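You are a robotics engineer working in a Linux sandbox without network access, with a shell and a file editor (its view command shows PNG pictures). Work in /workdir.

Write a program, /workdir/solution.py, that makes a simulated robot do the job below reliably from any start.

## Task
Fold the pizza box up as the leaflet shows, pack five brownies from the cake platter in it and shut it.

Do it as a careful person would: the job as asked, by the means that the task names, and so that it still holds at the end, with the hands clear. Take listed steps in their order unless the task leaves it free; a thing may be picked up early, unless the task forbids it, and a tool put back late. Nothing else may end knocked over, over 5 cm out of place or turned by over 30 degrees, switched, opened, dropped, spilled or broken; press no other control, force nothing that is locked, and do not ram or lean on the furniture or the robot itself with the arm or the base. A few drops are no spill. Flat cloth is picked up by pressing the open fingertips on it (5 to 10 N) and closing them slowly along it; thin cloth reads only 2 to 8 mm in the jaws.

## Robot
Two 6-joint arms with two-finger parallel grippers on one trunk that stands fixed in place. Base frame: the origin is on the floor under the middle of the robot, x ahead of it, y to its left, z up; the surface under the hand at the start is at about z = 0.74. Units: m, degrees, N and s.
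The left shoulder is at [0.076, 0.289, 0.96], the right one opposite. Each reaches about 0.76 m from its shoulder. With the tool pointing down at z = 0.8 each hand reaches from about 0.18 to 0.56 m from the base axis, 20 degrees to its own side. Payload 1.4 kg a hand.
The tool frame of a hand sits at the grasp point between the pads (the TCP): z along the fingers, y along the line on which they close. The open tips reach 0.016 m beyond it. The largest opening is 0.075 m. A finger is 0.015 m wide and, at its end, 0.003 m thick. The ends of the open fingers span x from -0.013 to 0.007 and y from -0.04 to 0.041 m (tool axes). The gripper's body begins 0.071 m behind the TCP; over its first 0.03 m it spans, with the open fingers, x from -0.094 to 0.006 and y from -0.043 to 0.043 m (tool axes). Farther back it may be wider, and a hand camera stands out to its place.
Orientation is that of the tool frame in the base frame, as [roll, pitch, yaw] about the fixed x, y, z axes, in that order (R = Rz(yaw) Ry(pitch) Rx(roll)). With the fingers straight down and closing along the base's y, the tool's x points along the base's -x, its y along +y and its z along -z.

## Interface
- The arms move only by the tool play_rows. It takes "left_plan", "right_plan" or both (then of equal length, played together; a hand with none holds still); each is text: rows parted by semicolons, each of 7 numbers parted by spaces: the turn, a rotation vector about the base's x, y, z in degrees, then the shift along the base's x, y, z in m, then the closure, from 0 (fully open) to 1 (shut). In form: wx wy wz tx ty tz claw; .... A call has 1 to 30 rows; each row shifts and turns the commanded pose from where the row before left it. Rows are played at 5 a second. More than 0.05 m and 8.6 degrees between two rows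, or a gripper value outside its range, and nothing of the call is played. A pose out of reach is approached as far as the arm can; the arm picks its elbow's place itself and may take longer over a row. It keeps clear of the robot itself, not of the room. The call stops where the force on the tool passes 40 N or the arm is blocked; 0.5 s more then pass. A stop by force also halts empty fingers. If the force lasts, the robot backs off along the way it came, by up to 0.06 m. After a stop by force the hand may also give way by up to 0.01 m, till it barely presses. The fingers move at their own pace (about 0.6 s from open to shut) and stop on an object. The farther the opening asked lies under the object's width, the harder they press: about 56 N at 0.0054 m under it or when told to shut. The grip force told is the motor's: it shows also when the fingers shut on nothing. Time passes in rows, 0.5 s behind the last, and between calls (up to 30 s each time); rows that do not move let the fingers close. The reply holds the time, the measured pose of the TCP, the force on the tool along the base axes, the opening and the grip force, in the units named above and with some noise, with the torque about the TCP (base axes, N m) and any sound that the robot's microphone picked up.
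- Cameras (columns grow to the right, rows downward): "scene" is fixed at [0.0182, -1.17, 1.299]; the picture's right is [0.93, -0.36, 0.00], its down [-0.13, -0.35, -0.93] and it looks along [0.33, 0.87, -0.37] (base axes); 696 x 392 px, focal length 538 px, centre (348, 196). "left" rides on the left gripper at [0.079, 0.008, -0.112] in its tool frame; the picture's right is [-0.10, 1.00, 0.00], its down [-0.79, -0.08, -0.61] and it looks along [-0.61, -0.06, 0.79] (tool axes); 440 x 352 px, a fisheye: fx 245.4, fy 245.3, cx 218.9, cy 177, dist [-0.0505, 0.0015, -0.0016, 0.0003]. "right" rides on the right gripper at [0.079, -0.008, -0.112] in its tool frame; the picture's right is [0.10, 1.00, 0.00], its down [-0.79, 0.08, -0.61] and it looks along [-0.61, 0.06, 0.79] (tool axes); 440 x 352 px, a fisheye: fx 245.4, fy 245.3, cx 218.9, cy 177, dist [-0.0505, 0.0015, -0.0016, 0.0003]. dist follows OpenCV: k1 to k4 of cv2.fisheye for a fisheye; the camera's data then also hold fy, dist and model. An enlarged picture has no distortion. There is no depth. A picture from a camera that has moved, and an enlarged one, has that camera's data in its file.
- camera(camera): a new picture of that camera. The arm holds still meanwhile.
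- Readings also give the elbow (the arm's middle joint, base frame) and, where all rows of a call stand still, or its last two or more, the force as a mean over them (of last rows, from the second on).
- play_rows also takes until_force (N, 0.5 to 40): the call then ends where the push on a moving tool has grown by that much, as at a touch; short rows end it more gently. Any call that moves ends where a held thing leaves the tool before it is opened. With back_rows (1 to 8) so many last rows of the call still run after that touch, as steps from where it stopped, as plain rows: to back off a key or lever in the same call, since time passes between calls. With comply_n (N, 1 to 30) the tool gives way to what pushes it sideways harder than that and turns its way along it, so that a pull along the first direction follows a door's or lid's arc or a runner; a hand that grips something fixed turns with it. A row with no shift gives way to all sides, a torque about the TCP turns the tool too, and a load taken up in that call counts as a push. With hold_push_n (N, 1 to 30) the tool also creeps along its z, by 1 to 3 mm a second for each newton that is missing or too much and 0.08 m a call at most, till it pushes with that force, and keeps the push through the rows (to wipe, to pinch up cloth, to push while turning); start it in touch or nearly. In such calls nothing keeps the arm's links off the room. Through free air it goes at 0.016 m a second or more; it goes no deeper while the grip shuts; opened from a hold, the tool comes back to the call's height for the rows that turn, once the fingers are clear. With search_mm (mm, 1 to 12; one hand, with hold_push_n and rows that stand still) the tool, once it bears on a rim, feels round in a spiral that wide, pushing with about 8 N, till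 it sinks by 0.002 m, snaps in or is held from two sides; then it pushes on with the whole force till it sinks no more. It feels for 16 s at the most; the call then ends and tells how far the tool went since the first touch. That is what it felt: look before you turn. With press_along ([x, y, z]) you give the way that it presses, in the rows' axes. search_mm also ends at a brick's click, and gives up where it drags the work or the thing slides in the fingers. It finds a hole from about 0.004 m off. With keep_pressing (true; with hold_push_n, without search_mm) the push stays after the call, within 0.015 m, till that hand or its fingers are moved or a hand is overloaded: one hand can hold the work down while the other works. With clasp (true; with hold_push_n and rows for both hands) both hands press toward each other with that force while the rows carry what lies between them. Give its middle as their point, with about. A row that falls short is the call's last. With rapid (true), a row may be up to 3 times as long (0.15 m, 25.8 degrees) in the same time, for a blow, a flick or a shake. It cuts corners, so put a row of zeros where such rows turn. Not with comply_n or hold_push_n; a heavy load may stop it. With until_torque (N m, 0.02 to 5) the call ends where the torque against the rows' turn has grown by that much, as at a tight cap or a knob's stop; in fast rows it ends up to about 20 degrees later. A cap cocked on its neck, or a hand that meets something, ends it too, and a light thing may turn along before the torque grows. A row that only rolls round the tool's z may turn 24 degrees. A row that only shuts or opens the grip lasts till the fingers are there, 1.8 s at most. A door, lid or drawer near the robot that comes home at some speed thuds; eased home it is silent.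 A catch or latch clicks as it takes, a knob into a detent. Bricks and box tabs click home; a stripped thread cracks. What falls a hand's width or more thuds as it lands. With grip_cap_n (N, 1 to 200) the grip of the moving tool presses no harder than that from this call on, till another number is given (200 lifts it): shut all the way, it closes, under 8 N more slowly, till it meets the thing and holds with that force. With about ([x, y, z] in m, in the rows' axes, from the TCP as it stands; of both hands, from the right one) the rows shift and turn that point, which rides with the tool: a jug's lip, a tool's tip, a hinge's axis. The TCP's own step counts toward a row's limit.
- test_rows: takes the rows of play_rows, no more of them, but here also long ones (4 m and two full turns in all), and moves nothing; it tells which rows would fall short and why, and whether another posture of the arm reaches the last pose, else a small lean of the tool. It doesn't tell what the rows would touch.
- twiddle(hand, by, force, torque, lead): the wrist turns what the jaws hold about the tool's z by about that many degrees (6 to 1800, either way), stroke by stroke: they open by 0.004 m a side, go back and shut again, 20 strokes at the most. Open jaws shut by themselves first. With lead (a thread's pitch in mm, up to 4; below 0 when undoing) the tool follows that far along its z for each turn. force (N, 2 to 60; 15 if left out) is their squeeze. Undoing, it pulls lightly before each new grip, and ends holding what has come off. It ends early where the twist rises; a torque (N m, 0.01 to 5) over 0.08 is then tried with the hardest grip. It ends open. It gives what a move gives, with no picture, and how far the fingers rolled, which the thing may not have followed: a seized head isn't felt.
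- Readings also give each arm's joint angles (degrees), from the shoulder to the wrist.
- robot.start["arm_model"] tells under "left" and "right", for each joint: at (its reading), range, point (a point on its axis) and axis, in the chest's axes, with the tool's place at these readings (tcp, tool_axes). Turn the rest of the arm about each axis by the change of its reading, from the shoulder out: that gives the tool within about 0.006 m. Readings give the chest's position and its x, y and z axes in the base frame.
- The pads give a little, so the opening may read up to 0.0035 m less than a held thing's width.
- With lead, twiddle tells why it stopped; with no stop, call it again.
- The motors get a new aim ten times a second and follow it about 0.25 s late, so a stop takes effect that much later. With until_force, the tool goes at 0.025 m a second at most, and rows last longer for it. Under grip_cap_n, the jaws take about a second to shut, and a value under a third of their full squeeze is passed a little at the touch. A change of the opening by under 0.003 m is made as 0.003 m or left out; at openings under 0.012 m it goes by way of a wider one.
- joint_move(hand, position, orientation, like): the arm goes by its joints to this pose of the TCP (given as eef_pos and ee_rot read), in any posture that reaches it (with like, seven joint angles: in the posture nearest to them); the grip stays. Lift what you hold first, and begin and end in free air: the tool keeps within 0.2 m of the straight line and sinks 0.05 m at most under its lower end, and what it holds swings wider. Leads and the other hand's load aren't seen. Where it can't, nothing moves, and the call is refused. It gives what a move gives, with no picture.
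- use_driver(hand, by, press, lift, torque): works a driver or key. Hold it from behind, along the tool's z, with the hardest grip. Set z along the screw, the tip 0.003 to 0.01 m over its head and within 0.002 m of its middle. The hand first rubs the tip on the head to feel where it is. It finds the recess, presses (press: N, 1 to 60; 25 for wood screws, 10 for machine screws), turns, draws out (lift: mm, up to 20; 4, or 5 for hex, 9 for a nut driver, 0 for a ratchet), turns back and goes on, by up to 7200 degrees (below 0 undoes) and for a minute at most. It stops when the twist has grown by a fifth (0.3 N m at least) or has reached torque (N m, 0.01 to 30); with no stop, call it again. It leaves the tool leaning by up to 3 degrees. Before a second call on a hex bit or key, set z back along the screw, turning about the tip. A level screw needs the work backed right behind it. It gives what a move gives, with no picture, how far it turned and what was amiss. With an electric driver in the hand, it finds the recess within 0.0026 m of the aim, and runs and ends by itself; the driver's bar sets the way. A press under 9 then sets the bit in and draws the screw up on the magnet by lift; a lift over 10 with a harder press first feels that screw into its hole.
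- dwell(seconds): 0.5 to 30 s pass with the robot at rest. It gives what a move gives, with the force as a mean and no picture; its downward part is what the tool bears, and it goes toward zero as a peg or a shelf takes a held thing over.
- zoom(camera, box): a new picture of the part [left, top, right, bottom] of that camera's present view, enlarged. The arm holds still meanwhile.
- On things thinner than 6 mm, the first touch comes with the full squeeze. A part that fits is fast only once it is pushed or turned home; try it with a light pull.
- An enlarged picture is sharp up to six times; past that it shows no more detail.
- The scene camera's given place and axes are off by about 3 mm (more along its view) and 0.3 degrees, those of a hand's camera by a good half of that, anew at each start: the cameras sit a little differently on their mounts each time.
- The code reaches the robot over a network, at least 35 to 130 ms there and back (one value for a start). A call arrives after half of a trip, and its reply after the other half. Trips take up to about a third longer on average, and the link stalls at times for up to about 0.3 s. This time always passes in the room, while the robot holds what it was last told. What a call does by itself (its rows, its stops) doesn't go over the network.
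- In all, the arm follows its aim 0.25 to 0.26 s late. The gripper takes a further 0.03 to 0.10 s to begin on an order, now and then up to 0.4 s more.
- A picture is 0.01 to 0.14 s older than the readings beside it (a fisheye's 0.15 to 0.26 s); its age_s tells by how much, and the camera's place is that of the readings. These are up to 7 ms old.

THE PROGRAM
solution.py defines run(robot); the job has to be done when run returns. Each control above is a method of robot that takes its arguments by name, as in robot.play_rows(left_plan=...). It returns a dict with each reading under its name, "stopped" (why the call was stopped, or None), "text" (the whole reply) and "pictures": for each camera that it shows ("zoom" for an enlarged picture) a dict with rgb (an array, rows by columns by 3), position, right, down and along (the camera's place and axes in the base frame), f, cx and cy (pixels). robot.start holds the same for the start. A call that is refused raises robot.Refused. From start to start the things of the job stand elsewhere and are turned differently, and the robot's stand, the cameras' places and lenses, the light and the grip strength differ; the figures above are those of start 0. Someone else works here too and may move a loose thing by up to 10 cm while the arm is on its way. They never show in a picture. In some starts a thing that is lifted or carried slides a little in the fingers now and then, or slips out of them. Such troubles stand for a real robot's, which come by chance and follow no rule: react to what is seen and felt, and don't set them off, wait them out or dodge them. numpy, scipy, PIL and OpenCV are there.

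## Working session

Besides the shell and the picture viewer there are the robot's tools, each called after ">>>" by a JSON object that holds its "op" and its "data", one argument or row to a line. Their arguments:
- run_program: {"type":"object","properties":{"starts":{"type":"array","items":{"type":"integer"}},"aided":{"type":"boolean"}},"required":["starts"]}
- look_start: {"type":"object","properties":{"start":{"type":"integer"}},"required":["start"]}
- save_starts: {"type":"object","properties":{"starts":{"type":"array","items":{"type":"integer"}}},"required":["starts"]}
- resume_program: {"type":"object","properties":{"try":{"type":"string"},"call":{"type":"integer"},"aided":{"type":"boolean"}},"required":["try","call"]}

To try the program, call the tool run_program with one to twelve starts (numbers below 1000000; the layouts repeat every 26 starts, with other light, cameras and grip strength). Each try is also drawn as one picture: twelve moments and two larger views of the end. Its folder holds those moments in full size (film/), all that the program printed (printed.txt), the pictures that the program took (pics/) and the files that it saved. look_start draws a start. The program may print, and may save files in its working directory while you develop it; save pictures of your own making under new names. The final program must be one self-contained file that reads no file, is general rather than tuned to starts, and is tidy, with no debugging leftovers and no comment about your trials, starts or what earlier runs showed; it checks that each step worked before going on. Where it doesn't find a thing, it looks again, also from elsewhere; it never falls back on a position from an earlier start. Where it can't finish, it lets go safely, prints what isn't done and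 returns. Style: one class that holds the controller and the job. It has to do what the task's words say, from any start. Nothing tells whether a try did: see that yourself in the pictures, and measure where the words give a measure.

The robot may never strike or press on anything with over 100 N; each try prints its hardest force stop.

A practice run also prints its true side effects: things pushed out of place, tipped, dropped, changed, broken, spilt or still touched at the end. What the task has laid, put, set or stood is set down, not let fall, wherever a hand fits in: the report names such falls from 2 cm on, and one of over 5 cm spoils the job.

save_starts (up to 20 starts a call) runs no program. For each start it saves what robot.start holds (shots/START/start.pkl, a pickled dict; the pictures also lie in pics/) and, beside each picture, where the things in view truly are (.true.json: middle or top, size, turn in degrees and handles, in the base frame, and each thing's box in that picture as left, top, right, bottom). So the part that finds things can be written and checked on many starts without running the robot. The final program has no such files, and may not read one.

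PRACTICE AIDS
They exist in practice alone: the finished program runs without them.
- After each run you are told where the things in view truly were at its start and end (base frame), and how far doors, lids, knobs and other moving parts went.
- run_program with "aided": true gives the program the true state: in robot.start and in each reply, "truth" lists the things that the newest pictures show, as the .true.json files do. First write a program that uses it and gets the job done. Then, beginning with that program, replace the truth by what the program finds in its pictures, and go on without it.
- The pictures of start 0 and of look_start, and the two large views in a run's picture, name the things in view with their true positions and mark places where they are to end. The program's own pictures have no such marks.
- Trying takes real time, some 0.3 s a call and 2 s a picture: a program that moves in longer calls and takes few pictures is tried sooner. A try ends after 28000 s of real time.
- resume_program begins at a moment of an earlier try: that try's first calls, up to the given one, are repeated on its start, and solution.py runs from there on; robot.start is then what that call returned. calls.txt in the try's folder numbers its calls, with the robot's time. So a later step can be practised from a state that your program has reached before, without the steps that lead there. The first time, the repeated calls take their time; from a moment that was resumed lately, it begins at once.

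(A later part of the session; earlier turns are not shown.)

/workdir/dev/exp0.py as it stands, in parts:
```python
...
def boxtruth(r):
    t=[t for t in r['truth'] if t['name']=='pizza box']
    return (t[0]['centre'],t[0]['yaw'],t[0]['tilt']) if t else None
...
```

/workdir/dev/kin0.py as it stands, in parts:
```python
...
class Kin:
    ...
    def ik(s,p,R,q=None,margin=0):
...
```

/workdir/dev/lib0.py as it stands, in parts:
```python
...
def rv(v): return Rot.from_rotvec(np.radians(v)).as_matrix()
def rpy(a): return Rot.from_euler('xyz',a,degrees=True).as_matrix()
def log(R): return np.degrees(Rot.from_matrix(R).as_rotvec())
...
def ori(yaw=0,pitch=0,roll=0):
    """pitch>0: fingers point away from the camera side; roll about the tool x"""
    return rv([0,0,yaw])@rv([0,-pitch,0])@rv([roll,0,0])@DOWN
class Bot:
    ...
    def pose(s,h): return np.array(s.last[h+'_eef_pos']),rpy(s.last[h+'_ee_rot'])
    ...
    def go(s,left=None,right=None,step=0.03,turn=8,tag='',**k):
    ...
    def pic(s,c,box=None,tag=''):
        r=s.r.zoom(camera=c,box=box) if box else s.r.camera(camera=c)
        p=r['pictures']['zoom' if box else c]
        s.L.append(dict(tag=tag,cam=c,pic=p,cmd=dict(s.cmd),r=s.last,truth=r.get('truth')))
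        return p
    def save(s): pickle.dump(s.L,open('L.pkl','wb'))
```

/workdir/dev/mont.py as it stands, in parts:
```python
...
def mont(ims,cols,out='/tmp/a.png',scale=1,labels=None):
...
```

```bash
cd /workdir && python3 - <<'E'
import sys,pickle; sys.path.insert(0,'dev')
from mont import *
ims=[]
for s in (5,31,83):
    L=[e for e in pickle.load(open(f'runs/015_start{s}/L.pkl','rb')) if 'pic' in e]
    ims+=[L[4]['pic']['rgb'],L[7]['pic']['rgb']]
mont(ims,2,scale=1.3)
E
cat dev/mont.py
```

```text
import pickle,sys,numpy as np,cv2
from PIL import Image
def mont(ims,cols,out='/tmp/a.png',scale=1,labels=None):
    h=max(i.shape[0] for i in ims); w=max(i.shape[1] for i in ims)
    rows=(len(ims)+cols-1)//cols
    M=np.zeros((rows*h,cols*w,3),np.uint8)
    for k,i in enumerate(ims):
        i=np.ascontiguousarray(i).copy()
        if labels: cv2.putText(i,str(labels[k]),(4,16),0,0.55,(255,0,0),2)
        M[k//cols*h:k//cols*h+i.shape[0],k%cols*w:k%cols*w+i.shape[1]]=i
    if scale!=1: M=cv2.resize(M,None,fx=scale,fy=scale,interpolation=cv2.INTER_AREA if scale<1 else cv2.INTER_CUBIC)
    Image.fromarray(M).save(out)
```

View /tmp/a.png

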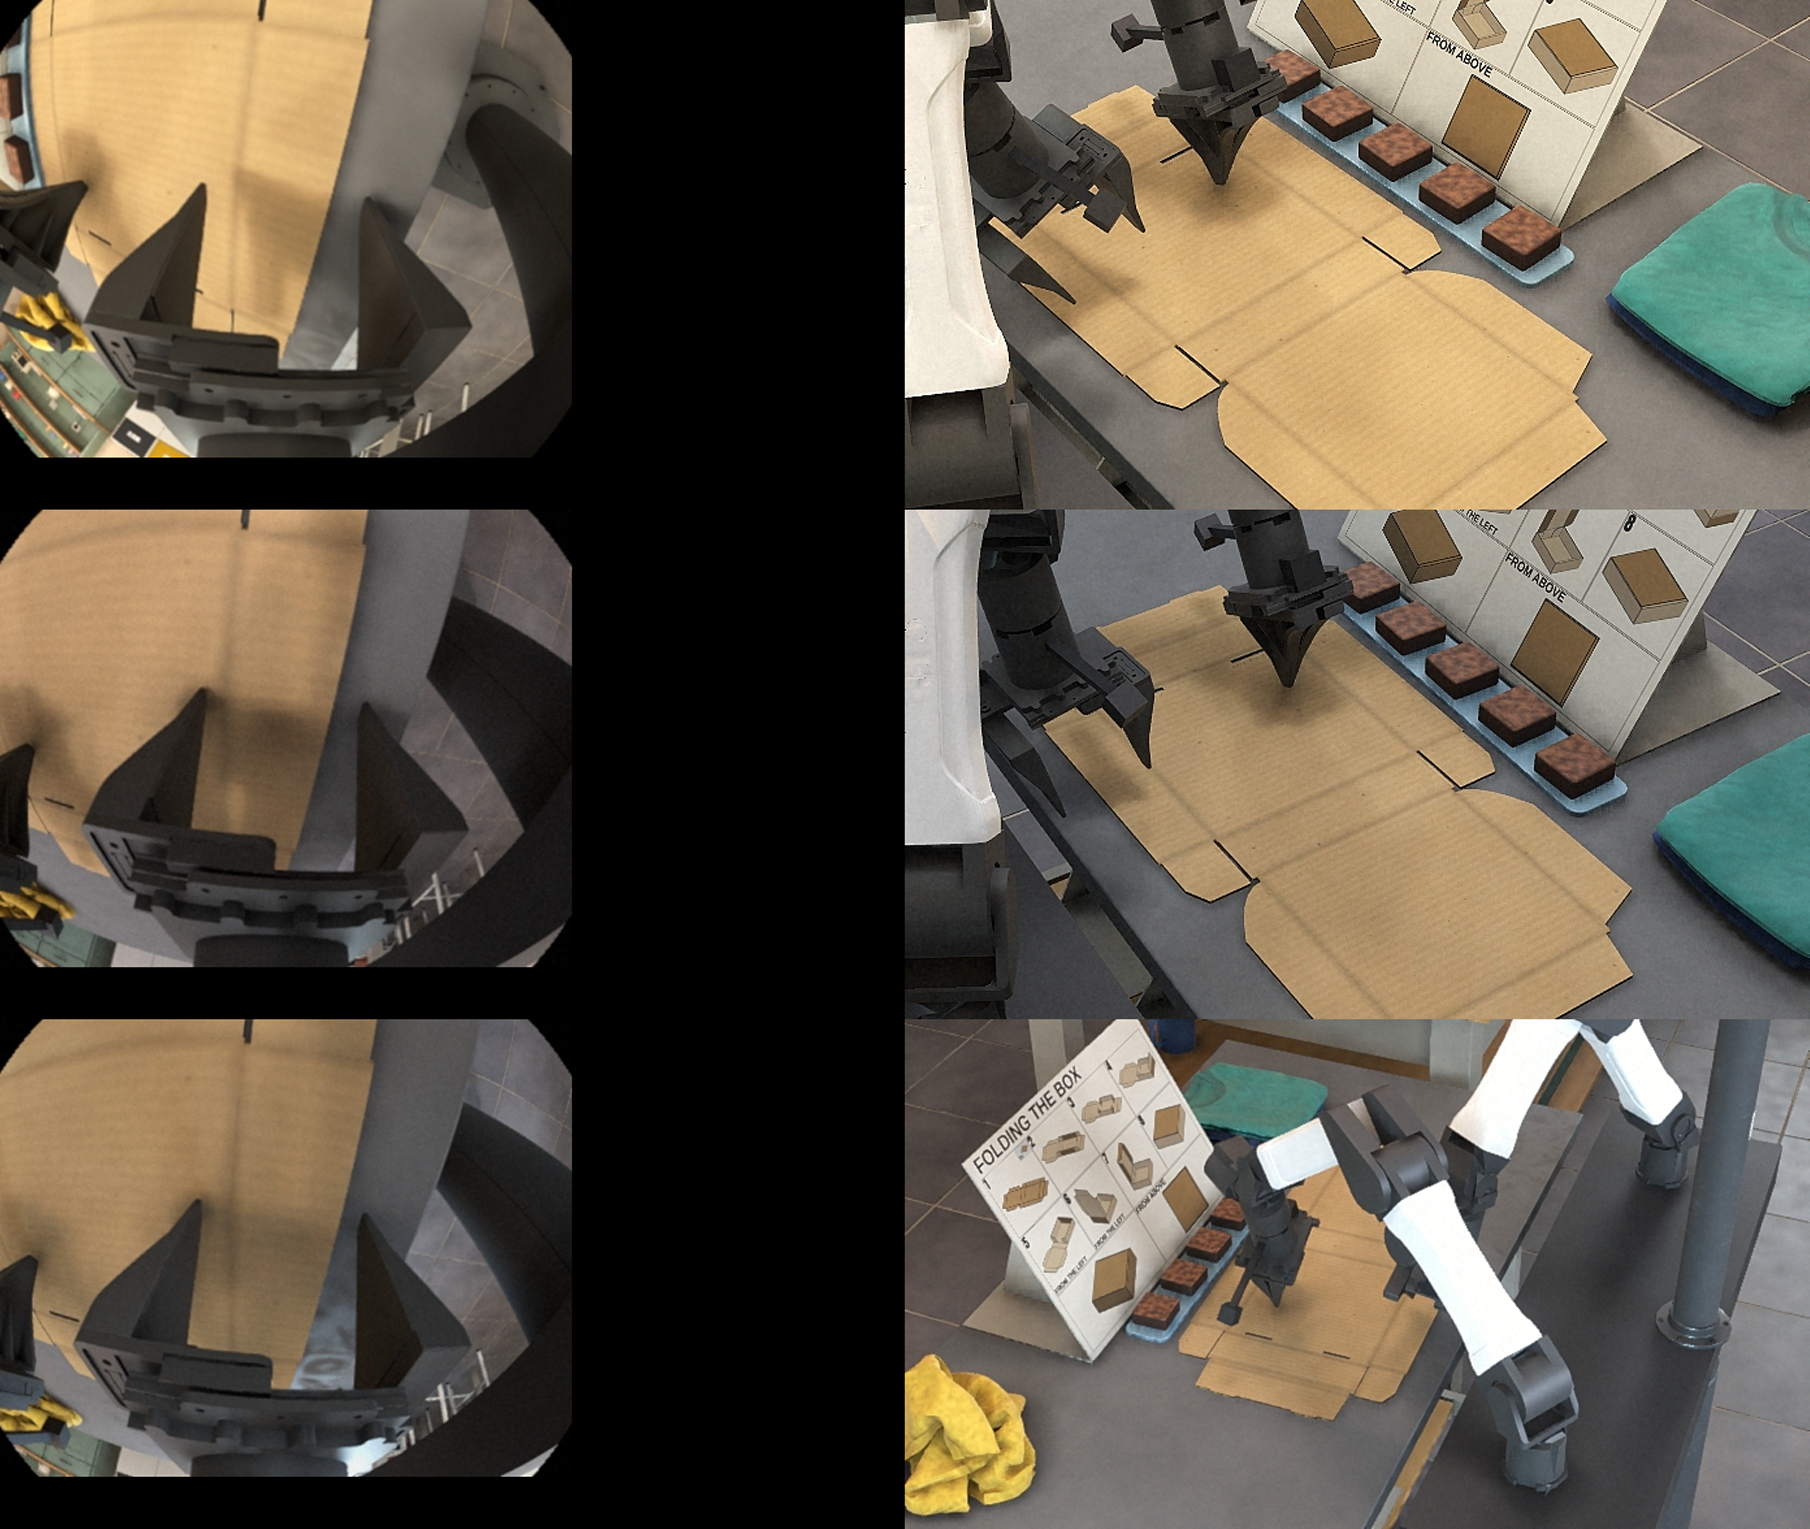

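```bash
cd /workdir && python3 - <<'E'
import sys,pickle
L=[e for e in pickle.load(open(f'runs/015_start31/L.pkl','rb')) if 'pic' not in e]
for i in (6,7,9):
    t=L[i]['r']['text']; print(i,[l for l in t.split('\n') if not l.startswith(('left_','right_','chest','truth'))][:8])
print([k for k in L[7]['r']])
E
```

```text
6 ['time_s: 12.1', 'right hand out of reach, approached as far as the arm can: row 2 (row 2: the arm would meet the other arm; short by 0.006 m and 0.0 degrees)', "right joints allow a turn about the tool's z of: [0.0, -80.0]"]
7 ['time_s: 13.1', 'right hand out of reach, approached as far as the arm can: row 1 (row 1: the arm would meet the other arm; short by 0.006 m and 0.0 degrees)', "right joints allow a turn about the tool's z of: [0.0, -80.0]"]
9 ['time_s: 14.7', 'right hand out of reach, approached as far as the arm can: row 1 (row 1: the arm would meet the other arm; short by 0.005 m and 0.0 degrees)', "right joints allow a turn about the tool's z of: [0.0, -80.0]"]
['stopped', 'text', 'time_s', 'left_eef_pos', 'left_ee_rot', 'left_contact_force', 'left_ft_torque', 'left_grip_width', 'left_gripper_force', 'left_joint angles', 'left_elbow', 'right_eef_pos', 'right_ee_rot', 'right_contact_force', 'right_ft_torque', 'right_grip_width', 'right_gripper_force', 'right_joint angles', 'right_elbow', 'right hand out of reach, approached as far as the arm can', "right joints allow a turn about the tool's z of", 'chest position', 'chest axes', 'truth', 'pictures']
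```

```bash
cd /workdir
python3 - <<'E'
import sys,pickle,glob; sys.path.insert(0,'dev')
from lib0 import *; from kin0 import *
np.set_printoptions(precision=2,suppress=True,linewidth=200)
st=pickle.load(open('shots/5/start.pkl','rb'))
D=[]
for d in glob.glob('runs/01[1235]*'):
    try: L=pickle.load(open(d+'/L.pkl','rb'))
    except Exception: continue
    for e in L:
        if 'pic' in e: continue
        r=e['r']
        if 'out of reach' in r['text'] or r['stopped']: break
        for h in('left','right'):
            K=Kin(st,h); q=np.radians(r[h+'_joint angles'])[[0,1,3,4,5,6]]
            q,_=K.ik(np.array(r[h+'_eef_pos']),rpy(r[h+'_ee_rot']),q)
            qc,er=K.ik(*e['cmd'][h],q); J=K.fk(q)[2]
            if er<1e-3 and d[5:8] in('015','011'): D.append(np.r_[q-qc,J.T@np.r_[r[h+'_contact_force'],r[h+'_ft_torque']]])
D=np.array(D); print(D.shape)
for j in range(6):
    A=np.c_[D[:,j],np.ones(len(D))]; x=np.linalg.lstsq(A,D[:,6+j],rcond=None)[0]; print(j,x,np.std(A@x-D[:,6+j]),np.std(D[:,6+j]),np.degrees(abs(D[:,j]).max()))
print(np.degrees(Kin(st,'right').lim))
E
```

```text
(96, 12)
0 [61.89 -0.02] 0.37259647038338944 0.7893615428248967 2.066262858937832
1 [77.68  0.26] 0.7870504323846473 3.626357120943336 6.672895060549124
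2 [68.4  -0.19] 0.5335270365897151 1.3583636771683538 2.600696587712558
3 [8.35 0.04] 0.28101626383594924 0.5368797390393043 8.102117865117586
4 [9.02 0.04] 0.1361009836129459 0.2598759496111235 5.37321868782468
5 [ 9.43 -0.01] 0.06318338104749863 0.09850109968807129 2.2673534885009192
[[-148.  173.]
 [ -88.  118.]
 [   2.  175.]
 [ -88.   88.]
 [   2.  178.]
 [-118.  118.]]
```

```bash
cd /workdir && cat > /tmp/e.py <<'E'
import re
def run(robot):
    b=Bot(robot); rng=np.random.default_rng(0); out=[]
    def row(p0,R0,p1,R1,g): return ' '.join('%.5f'%v for v in np.r_[log(R1@R0.T),p1-p0,g])
    pl0,Rl0=b.pose('left'); pr0,Rr0=b.pose('right')
    for k in range(260):
        yl=rng.choice([-90,0,-45,-90,0]); yr=rng.choice([90,0,45,90,0]); 
        tl=rng.uniform(-1,1,2)*25*(k>60); tr=rng.uniform(-1,1,2)*25*(k>60); tl[1]-=10*(k>60); tr[1]-=10*(k>60)
        Rl=rv([tl[0],tl[1],0])@ori(yl); Rr=rv([tr[0],tr[1],0])@ori(yr)
        c=np.array([0.36,0.0,0.78]); ph=np.radians(rng.uniform(0,180)); u=np.array([np.cos(ph),np.sin(ph),0]); dz=np.array([0,0,rng.choice([0,0,0.04,-0.04,0.1,-0.1])*(k>60)])
        d0=0.30; gl=rng.choice([0,1]); gr=rng.choice([0,1]); pl=c+u*d0/2+np.maximum(dz,0); pr=c-u*d0/2+np.maximum(-dz,0)
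        ml=pl0+[0,0.12,0]; mr=pr0-[0,0.04,0]
        A=[row(pl0,Rl0,ml,Rl,gl),row(ml,Rl,pl,Rl,gl)]+[row(0,Rl,-u*0.005,Rl,gl)]*28
        B=[row(pr0,Rr0,mr,Rr,gr),row(mr,Rr,pr,Rr,gr)]+[row(0,Rr,u*0.005,Rr,gr)]*28
        try: r=robot.test_rows(left_plan=';'.join(A),right_plan=';'.join(B)); t=r['text']
        except robot.Refused as e: t='REF '+str(e)
        out.append(dict(pl=pl,pr=pr,Rl=Rl,Rr=Rr,u=u,gl=gl,gr=gr,t=t))
        if k<2: print(t[:700])
    pickle.dump(out,open('probe.pkl','wb'))
E
cat dev/lib0.py /tmp/e.py > solution.py
```

```text
(no output)
```

>>> {"op": "run_program", "data": {
  "starts": [5]
}}

```text
start 5: the program ran to its end; ended at 15 s after 260 calls; force stops 0; side effects: none; picture: runs/016_start5/film.png
truly, at the start (base frame, m): pizza box middle [0.426, -0.003, 0.741], turned -179.0 degrees; brownie middle [0.616, 0.11, 0.757], turned -87.0 degrees; pizza box inside top [0.426, -0.005, 0.743], turned -179.0 degrees; brownie middle [0.616, -0.122, 0.757], turned -88.0 degrees; brownie middle [0.615, -0.2, 0.757], turned -87.0 degrees; brownie middle [0.614, 0.033, 0.757], turned -92.0 degrees; brownie middle [0.615, -0.045, 0.757], turned -91.0 degrees; pizza box right back ear middle [0.307, -0.133, 0.741], turned to 0.0 degrees (shut 90.0, open 0.0); pizza box right front ear middle [0.3, 0.121, 0.741], turned to -0.0 degrees (shut 90.0, open 0.0); pizza box right lid wing middle [0.32, -0.259, 0.741], turned to 0.0 degrees (shut 90.0, open 0.0); pizza box right side middle [0.303, -0.006, 0.741], turned to 0.0 degrees (shut 90.0, open 0.0); pizza box back wall middle [0.429, -0.13, 0.741], turned to -0.0 degrees (shut 90.0, open 0.0); pizza box lid middle [0.432, -0.252, 0.741], turned to 0.0 degrees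 (shut 90.0, open 0.0); pizza box front wall middle [0.422, 0.124, 0.741], turned to -0.0 degrees (shut 90.0, open 0.0); pizza box wall top middle [0.422, 0.153, 0.741], turned to -0.0 degrees (shut 90.0, open 0.0); pizza box inner wall middle [0.421, 0.181, 0.741], turned to 0.0 degrees (shut 90.0, open 0.0)
truly, at the end (base frame, m): pizza box middle [0.426, -0.003, 0.741], turned -179.0 degrees; brownie middle [0.616, 0.11, 0.757], turned -87.0 degrees; pizza box inside top [0.426, -0.005, 0.743], turned -179.0 degrees; brownie middle [0.616, -0.122, 0.757], turned -88.0 degrees; brownie middle [0.615, -0.2, 0.757], turned -87.0 degrees; brownie middle [0.614, 0.033, 0.757], turned -92.0 degrees; brownie middle [0.615, -0.045, 0.757], turned -91.0 degrees; pizza box right back ear middle [0.307, -0.133, 0.741], turned to 0.0 degrees (shut 90.0, open 0.0); pizza box right front ear middle [0.3, 0.121, 0.741], turned to -0.0 degrees (shut 90.0, open 0.0); pizza box right lid wing middle [0.32, -0.259, 0.741], turned to 0.0 degrees (shut 90.0, open 0.0); pizza box right side middle [0.303, -0.006, 0.741], turned to 0.0 degrees (shut 90.0, open 0.0); pizza box back wall middle [0.429, -0.13, 0.741], turned to -0.0 degrees (shut 90.0, open 0.0); pizza box lid middle [0.432, -0.252, 0.741], turned to 0.0 degrees (shut 90.0, open 0.0); pizza box front wall middle [0.422, 0.124, 0.741], turned to -0.0 degrees (shut 90.0, open 0.0); pizza box wall top middle [0.422, 0.153, 0.741], turned to -0.0 degrees (shut 90.0, open 0.0); pizza box inner wall middle [0.421, 0.181, 0.741], turned to 0.0 degrees (shut 90.0, open 0.0)
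truly, parts that move: pizza box right back ear turns from 90 (shut) to 0 (open) degrees: 0 at the start, 0 to 0 on the way, 0 at the end; pizza box right front ear turns from 90 (shut) to 0 (open) degrees: -0 at the start, -0 to -0 on the way, -0 at the end; pizza box right lid wing turns from 90 (shut) to 0 (open) degrees: 0 at the start, 0 to 0 on the way, 0 at the end; pizza box right side turns from 90 (shut) to 0 (open) degrees: 0 at the start, 0 to 0 on the way, 0 at the end; pizza box back wall turns from 90 (shut) to 0 (open) degrees: -0 at the start, -0 to -0 on the way, -0 at the end; pizza box lid turns from 90 (shut) to 0 (open) degrees: 0 at the start, 0 to 0 on the way, 0 at the end; pizza box front wall turns from 90 (shut) to 0 (open) degrees: -0 at the start, -0 to -0 on the way, -0 at the end; pizza box wall top turns from 90 (shut) to 0 (open) degrees: -0 at the start, -0 to -0 on the way, -0 at the end
right hand would fall short: row 2 (row 2: the arm can't take that pose from this posture; short by 0.007 m and 0.0 degrees; no clear posture reaches the last pose from here; it does with the tool turned by [0.0, 15.0, 0.0] degrees about the base axes)
left hand would fall short: row 2, 3, 4, 5, 6, 7 (row 2: the arm would meet the other arm; short by 0.039 m and 0.0 degrees; another posture of the arm reaches the last pose)
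right hand would fall short: row 2 (row 2: the arm would meet the robot's body; short by 0.043 m and 0.0 degrees; no clear posture reaches the last pose from here; it does with the tool turned by [0.0, 15.0, 0.0] degrees about the base axes)
```

```bash
cd /workdir && python3 - <<'E'
import sys,pickle,re; sys.path.insert(0,'dev')
from lib0 import *
O=pickle.load(open('runs/016_start5/probe.pkl','rb'))
from collections import Counter
print(Counter(re.sub(r'[\d.,\-\[\] ]+',' ',o['t'])[:110] for o in O).most_common(12))
for o in O[2:8]: print(o['t'][:420]); print()
E
```

```text
[('every row is in reach', 71), ('left hand would fall short: row (row : the arm would meet the other arm; short by m and degrees; another postu', 44), ('left hand would fall short: row (row : joint at its end ( is at the shoulder); short by m and degrees; another', 30), ("left hand would fall short: row (row : the arm would meet the robot's body; short by m and degrees; another po", 24), ('left hand would fall short: row (row : the arm would meet the other arm; short by m and degrees; no clear post', 22), ('left hand would fall short: row (row : joint at its end ( is at the shoulder); short by m and degrees; no clea', 14), ('right hand would fall short: row (row : joint at its end ( is at the shoulder); short by m and degrees; anothe', 12), ("right hand would fall short: row (row : the arm would meet the robot's body; short by m and degrees; another p", 12), ('right hand would fall short: row (row : joint at its end ( is at the shoulder); short by m and degrees; no cle', 11), ("right hand would fall short: row (row : the arm would meet the robot's body; short by m and degrees; no clear ", 5), ('right hand would fall short: row (row : the arm would meet the other arm; short by m and degrees; another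 post', 4), ("left hand would fall short: row (row : the arm would meet the robot's body; short by m and degrees; no clear p", 4)]
left hand would fall short: row 2, 3, 4, 5, 6, 7, 8, 9, 10 (row 2: joint 4 at its end (1 is at the shoulder); short by 0.051 m and 0.0 degrees; another posture of the arm reaches the last pose)
right hand would fall short: row 2, 3, 4, 5, 6, 7, 8 (row 2: the arm would meet the robot's body; short by 0.045 m and 0.0 degrees; no clear posture reaches the last pose from here; it does with the tool turned by [0.0, 15.0, 

left hand would fall short: row 17 (row 17: the arm would meet the other arm; short by 0.005 m and 0.0 degrees; another posture of the arm reaches the last pose)

left hand would fall short: row 20 (row 20: the arm would meet the other arm; short by 0.004 m and 0.0 degrees; another posture of the arm reaches the last pose)

every row is in reach

every row is in reach

every row is in reach
```

```bash
cd /workdir && cat > /tmp/e.py <<'E'
import re
def run(robot):
    b=Bot(robot); rng=np.random.default_rng(0); out=[]
    def row(p0,R0,p1,R1,g): return ' '.join('%.5f'%v for v in np.r_[log(R1@R0.T),p1-p0,g])
    b.go(right=[([0.3,-0.42,0.95],None)],step=0.05)
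    pr0,Rr0=b.cmd['right']
    for Rl,gl in ((ori(-90),1),(ori(0),1),(ori(-90,25),0),(ori(0,0,25),0)):
      pl=np.array([0.42,0.04,0.83]); b.go(left=[(pl,Rl,gl)],step=0.05)
      for k in range(70):
        yr=rng.choice([90,0,45,90,0]); tr=rng.uniform(-1,1,2)*25*(k>24); tr[1]-=10*(k>24)
        Rr=rv([tr[0],tr[1],0])@ori(yr); ph=np.radians(rng.uniform(20,140)); u=np.array([np.cos(ph),np.sin(ph),0]); dz=np.array([0,0,rng.choice([0,0,0.04,-0.04,0.1,-0.07])*(k>24)])
        pr=pl-u*0.24+dz; mr=pr0
        B=[row(pr0,Rr0,mr,Rr,0),row(mr,Rr,pr,Rr,0)]+[row(0,Rr,u*0.007,Rr,0)]*28
        try: r=robot.test_rows(right_plan=';'.join(B)); t=r['text']
        except robot.Refused as e: t='REF '+str(e)
        out.append(dict(pl=pl,pr=pr,Rl=Rl,Rr=Rr,u=u,gl=gl,t=t,kind='arm',meas=b.pose('left')))
    b.go(left=[([0.3,0.4,0.95],ori(0))],step=0.05)
    for k in range(80):
        yr=rng.choice([90,0,45,90,0]); tr=rng.uniform(-1,1,2)*30*(k>24)
        Rr=rv([tr[0],tr[1],0])@ori(yr); pr=np.array([0.33,rng.uniform(-0.3,0.12),rng.choice([0.756,0.756,0.8,0.9])]); u=np.array([-1.,0,0])
        B=[row(pr0,Rr0,pr0,Rr,0),row(pr0,Rr,pr,Rr,0)]+[row(0,Rr,u*0.008,Rr,0)]*28
        r=robot.test_rows(right_plan=';'.join(B)); out.append(dict(pr=pr,Rr=Rr,u=u,t=r['text'],kind='body'))
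    pickle.dump(out,open('probe.pkl','wb'))
E
cat dev/lib0.py /tmp/e.py > solution.py
```

```text
(no output)
```

>>> {"op": "run_program", "data": {
  "starts": [5]
}}

```text
start 5: the program ran to its end; ended at 36 s after 366 calls; force stops 0; side effects: none; picture: runs/017_start5/film.png
truly, at the start (base frame, m): pizza box middle [0.426, -0.003, 0.741], turned -179.0 degrees; brownie middle [0.616, 0.11, 0.757], turned -87.0 degrees; pizza box inside top [0.426, -0.005, 0.743], turned -179.0 degrees; brownie middle [0.616, -0.122, 0.757], turned -88.0 degrees; brownie middle [0.615, -0.2, 0.757], turned -87.0 degrees; brownie middle [0.614, 0.033, 0.757], turned -92.0 degrees; brownie middle [0.615, -0.045, 0.757], turned -91.0 degrees; pizza box right back ear middle [0.307, -0.133, 0.741], turned to 0.0 degrees (shut 90.0, open 0.0); pizza box right front ear middle [0.3, 0.121, 0.741], turned to -0.0 degrees (shut 90.0, open 0.0); pizza box right lid wing middle [0.32, -0.259, 0.741], turned to 0.0 degrees (shut 90.0, open 0.0); pizza box right side middle [0.303, -0.006, 0.741], turned to 0.0 degrees (shut 90.0, open 0.0); pizza box back wall middle [0.429, -0.13, 0.741], turned to -0.0 degrees (shut 90.0, open 0.0); pizza box lid middle [0.432, -0.252, 0.741], turned to 0.0 degrees (shut 90.0, open 0.0); pizza box front wall middle [0.422, 0.124, 0.741], turned to -0.0 degrees (shut 90.0, open 0.0); pizza box wall top middle [0.422, 0.153, 0.741], turned to -0.0 degrees (shut 90.0, open 0.0); pizza box inner wall middle [0.421, 0.181, 0.741], turned to 0.0 degrees (shut 90.0, open 0.0)
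truly, at the end (base frame, m): pizza box middle [0.426, -0.003, 0.741], turned -179.0 degrees; brownie middle [0.616, 0.11, 0.757], turned -87.0 degrees; pizza box inside top [0.426, -0.005, 0.743], turned -179.0 degrees; brownie middle [0.616, -0.122, 0.757], turned -88.0 degrees; brownie middle [0.614, 0.033, 0.757], turned -92.0 degrees; brownie middle [0.615, -0.045, 0.757], turned -91.0 degrees; pizza box lid flap middle [0.435, -0.37, 0.741], turned to 0.0 degrees (shut 90.0, open 0.0); pizza box right lid wing middle [0.32, -0.259, 0.741], turned to 0.0 degrees (shut 90.0, open 0.0); pizza box lid middle [0.432, -0.252, 0.741], turned to 0.0 degrees (shut 90.0, open 0.0); pizza box inner wall middle [0.421, 0.181, 0.741], turned to 0.0 degrees (shut 90.0, open 0.0); pizza box wall top middle [0.422, 0.153, 0.741], turned to -0.0 degrees (shut 90.0, open 0.0); pizza box right front ear middle [0.3, 0.121, 0.741], turned to -0.0 degrees (shut 90.0, open 0.0); pizza box right back ear middle [0.307, -0.133, 0.741], turned to 0.0 degrees (shut 90.0, open 0.0); pizza box front wall middle [0.422, 0.124, 0.741], turned to -0.0 degrees (shut 90.0, open 0.0); pizza box left lid wing middle [0.544, -0.253, 0.741], turned to 0.0 degrees (shut 90.0, open 0.0); pizza box back wall middle [0.429, -0.13, 0.741], turned to -0.0 degrees (shut 90.0, open 0.0)
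truly, parts that move: pizza box right back ear turns from 90 (shut) to 0 (open) degrees: 0 at the start, 0 to 0 on the way, 0 at the end; pizza box right front ear turns from 90 (shut) to 0 (open) degrees: -0 at the start, -0 to -0 on the way, -0 at the end; pizza box right lid wing turns from 90 (shut) to 0 (open) degrees: 0 at the start, 0 to 0 on the way, 0 at the end; pizza box right side turns from 90 (shut) to 0 (open) degrees: 0 at the start, 0 to 0 on the way, 0 at the end; pizza box back wall turns from 90 (shut) to 0 (open) degrees: -0 at the start, -0 to -0 on the way, -0 at the end; pizza box lid turns from 90 (shut) to 0 (open) degrees: 0 at the start, 0 to 0 on the way, 0 at the end; pizza box front wall turns from 90 (shut) to 0 (open) degrees: -0 at the start, -0 to -0 on the way, -0 at the end; pizza box wall top turns from 90 (shut) to 0 (open) degrees: -0 at the start, -0 to -0 on the way, -0 at the end
```

```bash
cd /workdir && cat > /tmp/p.py <<'E'
import sys,pickle,re; sys.path.insert(0,'dev')
from lib0 import *
np.set_printoptions(precision=3,suppress=True,linewidth=200)
O=pickle.load(open('runs/017_start5/probe.pkl','rb'))
def first(t):
    m=re.search(r'\(row (\d+): ([^;]*); short by ([\d.]+)',t)
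    return (int(m[1]),m[2],float(m[3])) if m else (None,None,None)
def yaw(R): return round(np.degrees(np.arctan2(-R[1,0],-R[0,0])))
for blk in range(4):
    print('blk',blk); rows=[]
    for o in O[blk*70:blk*70+25]:
        n,why,sh=first(o['t'])
        if n and 'other' in why and n>2: rows.append((yaw(o['Rr']),round(np.degrees(np.arctan2(o['u'][1],o['u'][0]))),round(1000*(0.24-(n-2)*0.007+sh))))
    print(sorted(rows))
rows=[]
for o in O[280:]:
    n,why,sh=first(o['t'])
    if n and n>2 and 'body' in why:
        p=o['pr']+o['u']*((n-2)*0.008-sh); rows.append((round(p[1],2),p[2],round(p[0],3),yaw(o['Rr']),np.round(o['Rr'][:2,2],2).tolist()))
for r in sorted(rows): print(*r,end=' | ')
E
python3 /tmp/p.py
```

```text
blk 0
[(0, 22, 158), (0, 26, 173), (0, 41, 200), (0, 57, 191), (0, 67, 200), (0, 75, 193), (0, 114, 147), (45, 63, 207), (45, 71, 221), (45, 90, 201), (45, 98, 195), (90, 38, 140), (90, 49, 175), (90, 61, 208), (90, 71, 207), (90, 95, 220), (90, 108, 215)]
blk 1
[(0, 43, 137), (0, 44, 139), (0, 51, 135), (0, 58, 133), (0, 71, 132), (0, 107, 128), (0, 112, 122), (45, 29, 205), (45, 67, 155), (45, 67, 156), (45, 77, 156), (45, 90, 174), (45, 98, 169), (45, 105, 163), (90, 35, 181), (90, 38, 187), (90, 49, 105), (90, 87, 158), (90, 89, 164), (90, 101, 191), (90, 118, 184)]
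blk 2
[(0, 36, 166), (0, 40, 166), (0, 42, 161), (0, 63, 125), (0, 65, 126), (0, 65, 126), (0, 68, 125), (0, 77, 110), (0, 100, 84), (0, 108, 89), (0, 110, 89), (0, 111, 87), (45, 52, 178), (45, 77, 150), (45, 93, 127), (90, 38, 150), (90, 54, 148), (90, 74, 147), (90, 77, 148), (90, 78, 150), (90, 90, 160), (90, 99, 151), (90, 100, 150)]
blk 3
[(0, 20, 161), (0, 22, 158), (0, 30, 169), (0, 42, 179), (0, 50, 195), (0, 60, 201), (0, 65, 192), (0, 100, 178), (0, 105, 184), (0, 112, 181), (45, 41, 177), (45, 97, 219), (45, 105, 214), (45, 112, 213), (90, 69, 214), (90, 75, 224), (90, 88, 239), (90, 105, 238), (90, 110, 235)]
-0.3 0.756 0.174 -2 [-0.2, -0.32] | -0.3 0.756 0.296 1 [0.27, -0.13] | -0.29 0.8 0.172 -1 [-0.05, -0.45] | -0.29 0.8 0.217 0 [0.0, 0.0] | -0.29 0.8 0.224 90 [-0.07, -0.04] | -0.29 0.9 0.213 0 [0.0, 0.0] | -0.29 0.9 0.226 2 [0.16, -0.36] | -0.29 0.9 0.233 1 [0.19, -0.18] | -0.28 0.756 0.24 88 [0.23, -0.31] | -0.28 0.756 0.294 -4 [0.25, 0.49] | -0.27 0.756 0.199 0 [-0.04, 0.13] | -0.27 0.756 0.205 0 [0.0, 0.0] | -0.26 0.756 0.205 0 [0.0, 0.0] | -0.26 0.756 0.263 46 [0.27, -0.14] | -0.25 0.756 0.2 0 [-0.02, -0.05] | -0.24 0.756 0.241 85 [0.28, -0.47] | -0.24 0.756 0.247 86 [0.42, -0.28] | -0.24 0.756 0.293 -2 [0.24, 0.3] | -0.24 0.756 0.307 -7 [0.41, 0.46] | -0.24 0.9 0.172 90 [0.0, 0.0] | -0.23 0.756 0.202 0 [0.0, 0.0] | -0.2 0.756 0.194 0 [0.0, 0.0] | -0.19 0.756 0.22 91 [-0.15, -0.2] | -0.18 0.8 0.228 90 [0.0, 0.0] | -0.17 0.756 0.213 45 [0.0, 0.0] | -0.17 0.756 0.214 42 [0.04, -0.42] | -0.17 0.756 0.222 45 [-0.07, 0.17] | -0.16 0.756 0.212 94 [-0.31, -0.36] | -0.15 0.8 0.171 0 [0.0, 0.0] | -0.14 0.756 0.215 88 [-0.21, 0.29] | -0.13 0.8 0.213 45 [0.0, 0.0] | -0.09 0.8 0.228 90 [0.0, 0.0] | -0.08 0.8 0.172 0 [-0.17, -0.08] | -0.08 0.8 0.172 0 [0.0, 0.0]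 | -0.07 0.756 0.211 89 [-0.27, 0.1] | -0.07 0.8 0.172 0 [0.0, 0.0] | -0.02 0.756 0.234 89 [0.11, -0.33] | -0.02 0.756 0.286 -2 [0.17, 0.32] | -0.02 0.8 0.225 90 [-0.05, 0.34] | -0.02 0.8 0.31 6 [0.44, -0.38] | -0.01 0.756 0.213 45 [0.0, 0.0] | -0.01 0.756 0.213 45 [0.0, 0.0] | 0.01 0.8 0.179 0 [0.12, 0.05] | 0.02 0.756 0.172 0 [0.0, 0.0] | 0.03 0.756 0.213 45 [0.0, 0.0] | 0.03 0.8 0.172 0 [0.01, -0.25] | 0.05 0.8 0.176 0 [0.06, 0.2] | 0.07 0.756 0.172 0 [0.0, 0.0] | 0.07 0.756 0.275 0 [0.13, 0.02] | 0.09 0.8 0.191 -2 [0.3, 0.21] | 0.1 0.8 0.227 90 [0.0, 0.0] | 0.11 0.756 0.251 88 [0.46, -0.15] | 0.12 0.756 0.251 91 [0.4, 0.09] | 
```

```bash
cd /workdir
cat > /tmp/e.py <<'E'
def run(robot):
    b=Bot(robot); rng=np.random.default_rng(int(abs(robot.start['pictures']['scene']['position'][0])*1e4))
    K={h:Kin(robot.start,h) for h in b.cmd}; c,yaw,_=boxtruth(robot.start)
    pickle.dump(robot.start,open('start.pkl','wb'))
    def rand(h):
        s=1 if h=='left' else -1
        while 1:
            p=np.array([rng.uniform(0.29,0.52),s*rng.uniform(0.09,0.2)+(-0.05),rng.uniform(0.83,0.93)])
            R=rv([rng.uniform(-25,25),rng.uniform(-35,15),0])@ori(-s*rng.uniform(-20,95))
            q,e=K[h].ik(p,R,margin=0.1); w=p+R@[-0.044,0,-0.15]
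            if e<1e-3 and s*(w[1]+0.05)>0.1 and w[0]>0.27: return p,R,rng.choice([0,0,0.5,1])
    for k in range(30):
        if k%2==0: T={h:rand(h) for h in b.cmd}
        else: T={h:(T[h][0]+rng.uniform(-1,1,3)*0.02,rv(rng.uniform(-4,4,3))@T[h][1],T[h][2]) for h in T}
        r=b.go(left=[T['left']],right=[T['right']],step=0.04)
        b.last=robot.dwell(seconds=0.5)
        if 'out of reach' in r['text']: b.cmd={h:b.pose(h) for h in b.cmd}
        b.pic('left'); b.pic('right')
    b.save()
E
cat dev/lib0.py dev/vis0.py dev/kin0.py dev/exp0.py /tmp/e.py > solution.py
```

```text
(no output)
```

>>> {"op": "run_program", "data": {
  "starts": [20,46,72],
  "aided": true
}}

```text
start 20: the program ran to its end; ended at 81 s after 120 calls; force stops 0; side effects: none; picture: runs/018_start20/film.png
truly, at the start (base frame, m): pizza box middle [0.376, 0.053, 0.741], turned -179.0 degrees; brownie middle [0.615, -0.15, 0.757], turned -87.0 degrees; pizza box inside top [0.376, 0.051, 0.743], turned -179.0 degrees; brownie middle [0.616, 0.16, 0.757], turned -87.0 degrees; brownie middle [0.616, -0.072, 0.757], turned -88.0 degrees; brownie middle [0.614, 0.083, 0.757], turned -92.0 degrees; brownie middle [0.615, 0.005, 0.757], turned -91.0 degrees; pizza box right front ear middle [0.251, 0.178, 0.741], turned to -0.0 degrees (shut 90.0, open 0.0); pizza box front wall middle [0.373, 0.18, 0.741], turned to -0.0 degrees (shut 90.0, open 0.0); pizza box wall top middle [0.373, 0.209, 0.741], turned to -0.0 degrees (shut 90.0, open 0.0); pizza box right side middle [0.254, 0.05, 0.741], turned to 0.0 degrees (shut 90.0, open 0.0); pizza box inner wall middle [0.372, 0.237, 0.741], turned to 0.0 degrees (shut 90.0, open 0.0); pizza box lid flap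 middle [0.382, -0.314, 0.741], turned to 0.0 degrees (shut 90.0, open 0.0); pizza box left front ear middle [0.495, 0.182, 0.741], turned to -0.0 degrees (shut 90.0, open 0.0); pizza box left side middle [0.498, 0.055, 0.741], turned to 0.0 degrees (shut 90.0, open 0.0); pizza box right back ear middle [0.256, -0.076, 0.741], turned to 0.0 degrees (shut 90.0, open 0.0)
truly, at the end (base frame, m): pizza box middle [0.376, 0.053, 0.741], turned -179.0 degrees; brownie middle [0.615, -0.15, 0.757], turned -87.0 degrees; brownie middle [0.616, 0.16, 0.757], turned -87.0 degrees; brownie middle [0.616, -0.072, 0.757], turned -88.0 degrees; brownie middle [0.614, 0.083, 0.757], turned -92.0 degrees; brownie middle [0.615, 0.005, 0.757], turned -91.0 degrees; pizza box front wall middle [0.373, 0.18, 0.741], turned to -0.0 degrees (shut 90.0, open 0.0); pizza box right front ear middle [0.251, 0.178, 0.741], turned to -0.0 degrees (shut 90.0, open 0.0); pizza box wall top middle [0.373, 0.209, 0.741], turned to -0.0 degrees (shut 90.0, open 0.0); pizza box left lid wing middle [0.492, -0.198, 0.741], turned to 0.0 degrees (shut 90.0, open 0.0); pizza box inner wall middle [0.372, 0.237, 0.741], turned to 0.0 degrees (shut 90.0, open 0.0); pizza box right side middle [0.254, 0.05, 0.741], turned to 0.0 degrees (shut 90.0, open 0.0); pizza box lid middle [0.38, -0.197, 0.741], turned to 0.0 degrees (shut 90.0, open 0.0); pizza box lid flap middle [0.382, -0.314, 0.741], turned to 0.0 degrees (shut 90.0, open 0.0); pizza box left front ear middle [0.495, 0.182, 0.741], turned to -0.0 degrees (shut 90.0, open 0.0); pizza box left back ear middle [0.5, -0.072, 0.741], turned to 0.0 degrees (shut 90.0, open 0.0)
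truly, parts that move: pizza box right front ear turns from 90 (shut) to 0 (open) degrees: -0 at the start, -0 to -0 on the way, -0 at the end; pizza box front wall turns from 90 (shut) to 0 (open) degrees: -0 at the start, -0 to -0 on the way, -0 at the end; pizza box wall top turns from 90 (shut) to 0 (open) degrees: -0 at the start, -0 to -0 on the way, -0 at the end; pizza box right side turns from 90 (shut) to 0 (open) degrees: 0 at the start, 0 to 0 on the way, 0 at the end; pizza box inner wall turns from 90 (shut) to 0 (open) degrees: 0 at the start, 0 to 0 on the way, 0 at the end; pizza box lid flap turns from 90 (shut) to 0 (open) degrees: 0 at the start, 0 to 0 on the way, 0 at the end; pizza box left front ear turns from 90 (shut) to 0 (open) degrees: -0 at the start, -0 to -0 on the way, -0 at the end; pizza box left side turns from 90 (shut) to 0 (open) degrees: 0 at the start, 0 to 0 on the way, 0 at the end

start 46: the program ran to its end; ended at 83 s after 120 calls; force stops 0; side effects: none; picture: runs/018_start46/film.png
truly, at the start (base frame, m): pizza box middle [0.376, 0.053, 0.741], turned -179.0 degrees; brownie middle [0.615, -0.15, 0.757], turned -87.0 degrees; pizza box inside top [0.376, 0.051, 0.743], turned -179.0 degrees; brownie middle [0.616, 0.16, 0.757], turned -87.0 degrees; brownie middle [0.616, -0.072, 0.757], turned -88.0 degrees; brownie middle [0.614, 0.083, 0.757], turned -92.0 degrees; brownie middle [0.615, 0.005, 0.757], turned -91.0 degrees; pizza box right front ear middle [0.251, 0.178, 0.741], turned to -0.0 degrees (shut 90.0, open 0.0); pizza box right lid wing middle [0.268, -0.202, 0.741], turned to 0.0 degrees (shut 90.0, open 0.0); pizza box right back ear middle [0.256, -0.076, 0.741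], turned to 0.0 degrees (shut 90.0, open 0.0); pizza box front wall middle [0.373, 0.18, 0.741], turned to -0.0 degrees (shut 90.0, open 0.0); pizza box wall top middle [0.373, 0.209, 0.741], turned to -0.0 degrees (shut 90.0, open 0.0); pizza box right side middle [0.254, 0.05, 0.741], turned to 0.0 degrees (shut 90.0, open 0.0); pizza box lid middle [0.38, -0.197, 0.741], turned to 0.0 degrees (shut 90.0, open 0.0); pizza box back wall middle [0.378, -0.075, 0.741], turned to -0.0 degrees (shut 90.0, open 0.0); pizza box inner wall middle [0.372, 0.237, 0.741], turned to 0.0 degrees (shut 90.0, open 0.0)
truly, at the end (base frame, m): pizza box middle [0.376, 0.053, 0.741], turned -179.0 degrees; brownie middle [0.615, -0.15, 0.757], turned -87.0 degrees; pizza box inside top [0.376, 0.051, 0.743], turned -179.0 degrees; brownie middle [0.616, 0.16, 0.757], turned -87.0 degrees; brownie middle [0.616, -0.072, 0.757], turned -88.0 degrees; brownie middle [0.614, 0.083, 0.757], turned -92.0 degrees; brownie middle [0.615, 0.005, 0.757], turned -91.0 degrees; pizza box left lid wing middle [0.493, -0.198, 0.741], turned to 0.0 degrees (shut 90.0, open 0.0); pizza box left front ear middle [0.495, 0.182, 0.741], turned to -0.0 degrees (shut 90.0, open 0.0); pizza box lid middle [0.38, -0.197, 0.741], turned to 0.0 degrees (shut 90.0, open 0.0); pizza box front wall middle [0.373, 0.18, 0.741], turned to -0.0 degrees (shut 90.0, open 0.0); pizza box wall top middle [0.373, 0.209, 0.741], turned to -0.0 degrees (shut 90.0, open 0.0); pizza box left side middle [0.498, 0.055, 0.741], turned to 0.0 degrees (shut 90.0, open 0.0); pizza box inner wall middle [0.372, 0.237, 0.741], turned to 0.0 degrees (shut 90.0, open 0.0); pizza box left back ear middle [0.5, -0.072, 0.741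], turned to 0.0 degrees (shut 90.0, open 0.0); pizza box lid flap middle [0.383, -0.314, 0.741], turned to 0.0 degrees (shut 90.0, open 0.0)
truly, parts that move: pizza box right front ear turns from 90 (shut) to 0 (open) degrees: -0 at the start, -0 to -0 on the way, -0 at the end; pizza box right lid wing turns from 90 (shut) to 0 (open) degrees: 0 at the start, 0 to 0 on the way, 0 at the end; pizza box right back ear turns from 90 (shut) to 0 (open) degrees: 0 at the start, 0 to 0 on the way, 0 at the end; pizza box front wall turns from 90 (shut) to 0 (open) degrees: -0 at the start, -0 to -0 on the way, -0 at the end; pizza box wall top turns from 90 (shut) to 0 (open) degrees: -0 at the start, -0 to -0 on the way, -0 at the end; pizza box right side turns from 90 (shut) to 0 (open) degrees: 0 at the start, 0 to 0 on the way, 0 at the end; pizza box lid turns from 90 (shut) to 0 (open) degrees: 0 at the start, 0 to 0 on the way, 0 at the end; pizza box back wall turns from 90 (shut) to 0 (open) degrees: -0 at the start, -0 to -0 on the way, -0 at the end

start 72: the program ran to its end; ended at 90 s after 120 calls; force stops 0; side effects: none; picture: runs/018_start72/film.png
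truly, at the start (base frame, m): pizza box middle [0.376, 0.053, 0.741], turned -179.0 degrees; brownie middle [0.615, -0.15, 0.757], turned -87.0 degrees; pizza box inside top [0.376, 0.051, 0.743], turned -179.0 degrees; brownie middle [0.616, 0.16, 0.757], turned -87.0 degrees; brownie middle [0.616, -0.072, 0.757], turned -88.0 degrees; brownie middle [0.614, 0.083, 0.757], turned -92.0 degrees; brownie middle [0.615, 0.005, 0.757], turned -91.0 degrees; pizza box right front ear middle [0.251, 0.178, 0.741], turned to -0.0 degrees (shut 90.0, open 0.0); pizza box right back ear middle [0.256, -0.076, 0.741], turned to 0.0 degrees (shut 90.0, open 0.0); pizza box right lid wing middle [0.268, -0.202, 0.741], turned to 0.0 degrees (shut 90.0, open 0.0); pizza box front wall middle [0.373, 0.18, 0.741], turned to -0.0 degrees (shut 90.0, open 0.0); pizza box wall top middle [0.373, 0.209, 0.741], turned to -0.0 degrees (shut 90.0, open 0.0); pizza box back wall middle [0.378, -0.075, 0.741], turned to -0.0 degrees (shut 90.0, open 0.0); pizza box right side middle [0.254, 0.05, 0.741], turned to 0.0 degrees (shut 90.0, open 0.0); pizza box lid middle [0.38, -0.197, 0.741], turned to 0.0 degrees (shut 90.0, open 0.0); pizza box inner wall middle [0.372, 0.237, 0.741], turned to 0.0 degrees (shut 90.0, open 0.0)
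truly, at the end (base frame, m): pizza box middle [0.376, 0.053, 0.741], turned -179.0 degrees; brownie middle [0.615, -0.15, 0.757], turned -87.0 degrees; pizza box inside top [0.376, 0.051, 0.743], turned -179.0 degrees; brownie middle [0.616, 0.16, 0.757], turned -87.0 degrees; brownie middle [0.616, -0.072, 0.757], turned -88.0 degrees; brownie middle [0.614, 0.083, 0.757], turned -92.0 degrees; brownie middle [0.615, 0.005, 0.757], turned -91.0 degrees; pizza box lid middle [0.38, -0.197, 0.741], turned to 0.0 degrees (shut 90.0, open 0.0); pizza box right lid wing middle [0.268, -0.202, 0.741], turned to 0.0 degrees (shut 90.0, open 0.0); pizza box lid flap middle [0.383, -0.314, 0.741], turned to 0.0 degrees (shut 90.0, open 0.0); pizza box front wall middle [0.373, 0.18, 0.741], turned to -0.0 degrees (shut 90.0, open 0.0); pizza box right front ear middle [0.251, 0.178, 0.741], turned to -0.0 degrees (shut 90.0, open 0.0); pizza box wall top middle [0.373, 0.209, 0.741], turned to -0.0 degrees (shut 90.0, open 0.0); pizza box inner wall middle [0.372, 0.237, 0.741], turned to 0.0 degrees (shut 90.0, open 0.0); pizza box right side middle [0.254, 0.05, 0.741], turned to 0.0 degrees (shut 90.0, open 0.0); pizza box left lid wing middle [0.493, -0.198, 0.741], turned to 0.0 degrees (shut 90.0, open 0.0)
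truly, parts that move: pizza box right front ear turns from 90 (shut) to 0 (open) degrees: -0 at the start, -0 to -0 on the way, -0 at the end; pizza box right back ear turns from 90 (shut) to 0 (open) degrees: 0 at the start, 0 to 0 on the way, 0 at the end; pizza box right lid wing turns from 90 (shut) to 0 (open) degrees: 0 at the start, 0 to 0 on the way, 0 at the end; pizza box front wall turns from 90 (shut) to 0 (open) degrees: -0 at the start, -0 to -0 on the way, -0 at the end; pizza box wall top turns from 90 (shut) to 0 (open) degrees: -0 at the start, -0 to -0 on the way, -0 at the end; pizza box back wall turns from 90 (shut) to 0 (open) degrees: -0 at the start, -0 to -0 on the way, -0 at the end; pizza box right side turns from 90 (shut) to 0 (open) degrees: 0 at the start, 0 to 0 on the way, 0 at the end; pizza box lid turns from 90 (shut) to 0 (open) degrees: 0 at the start, 0 to 0 on the way, 0 at the end
```

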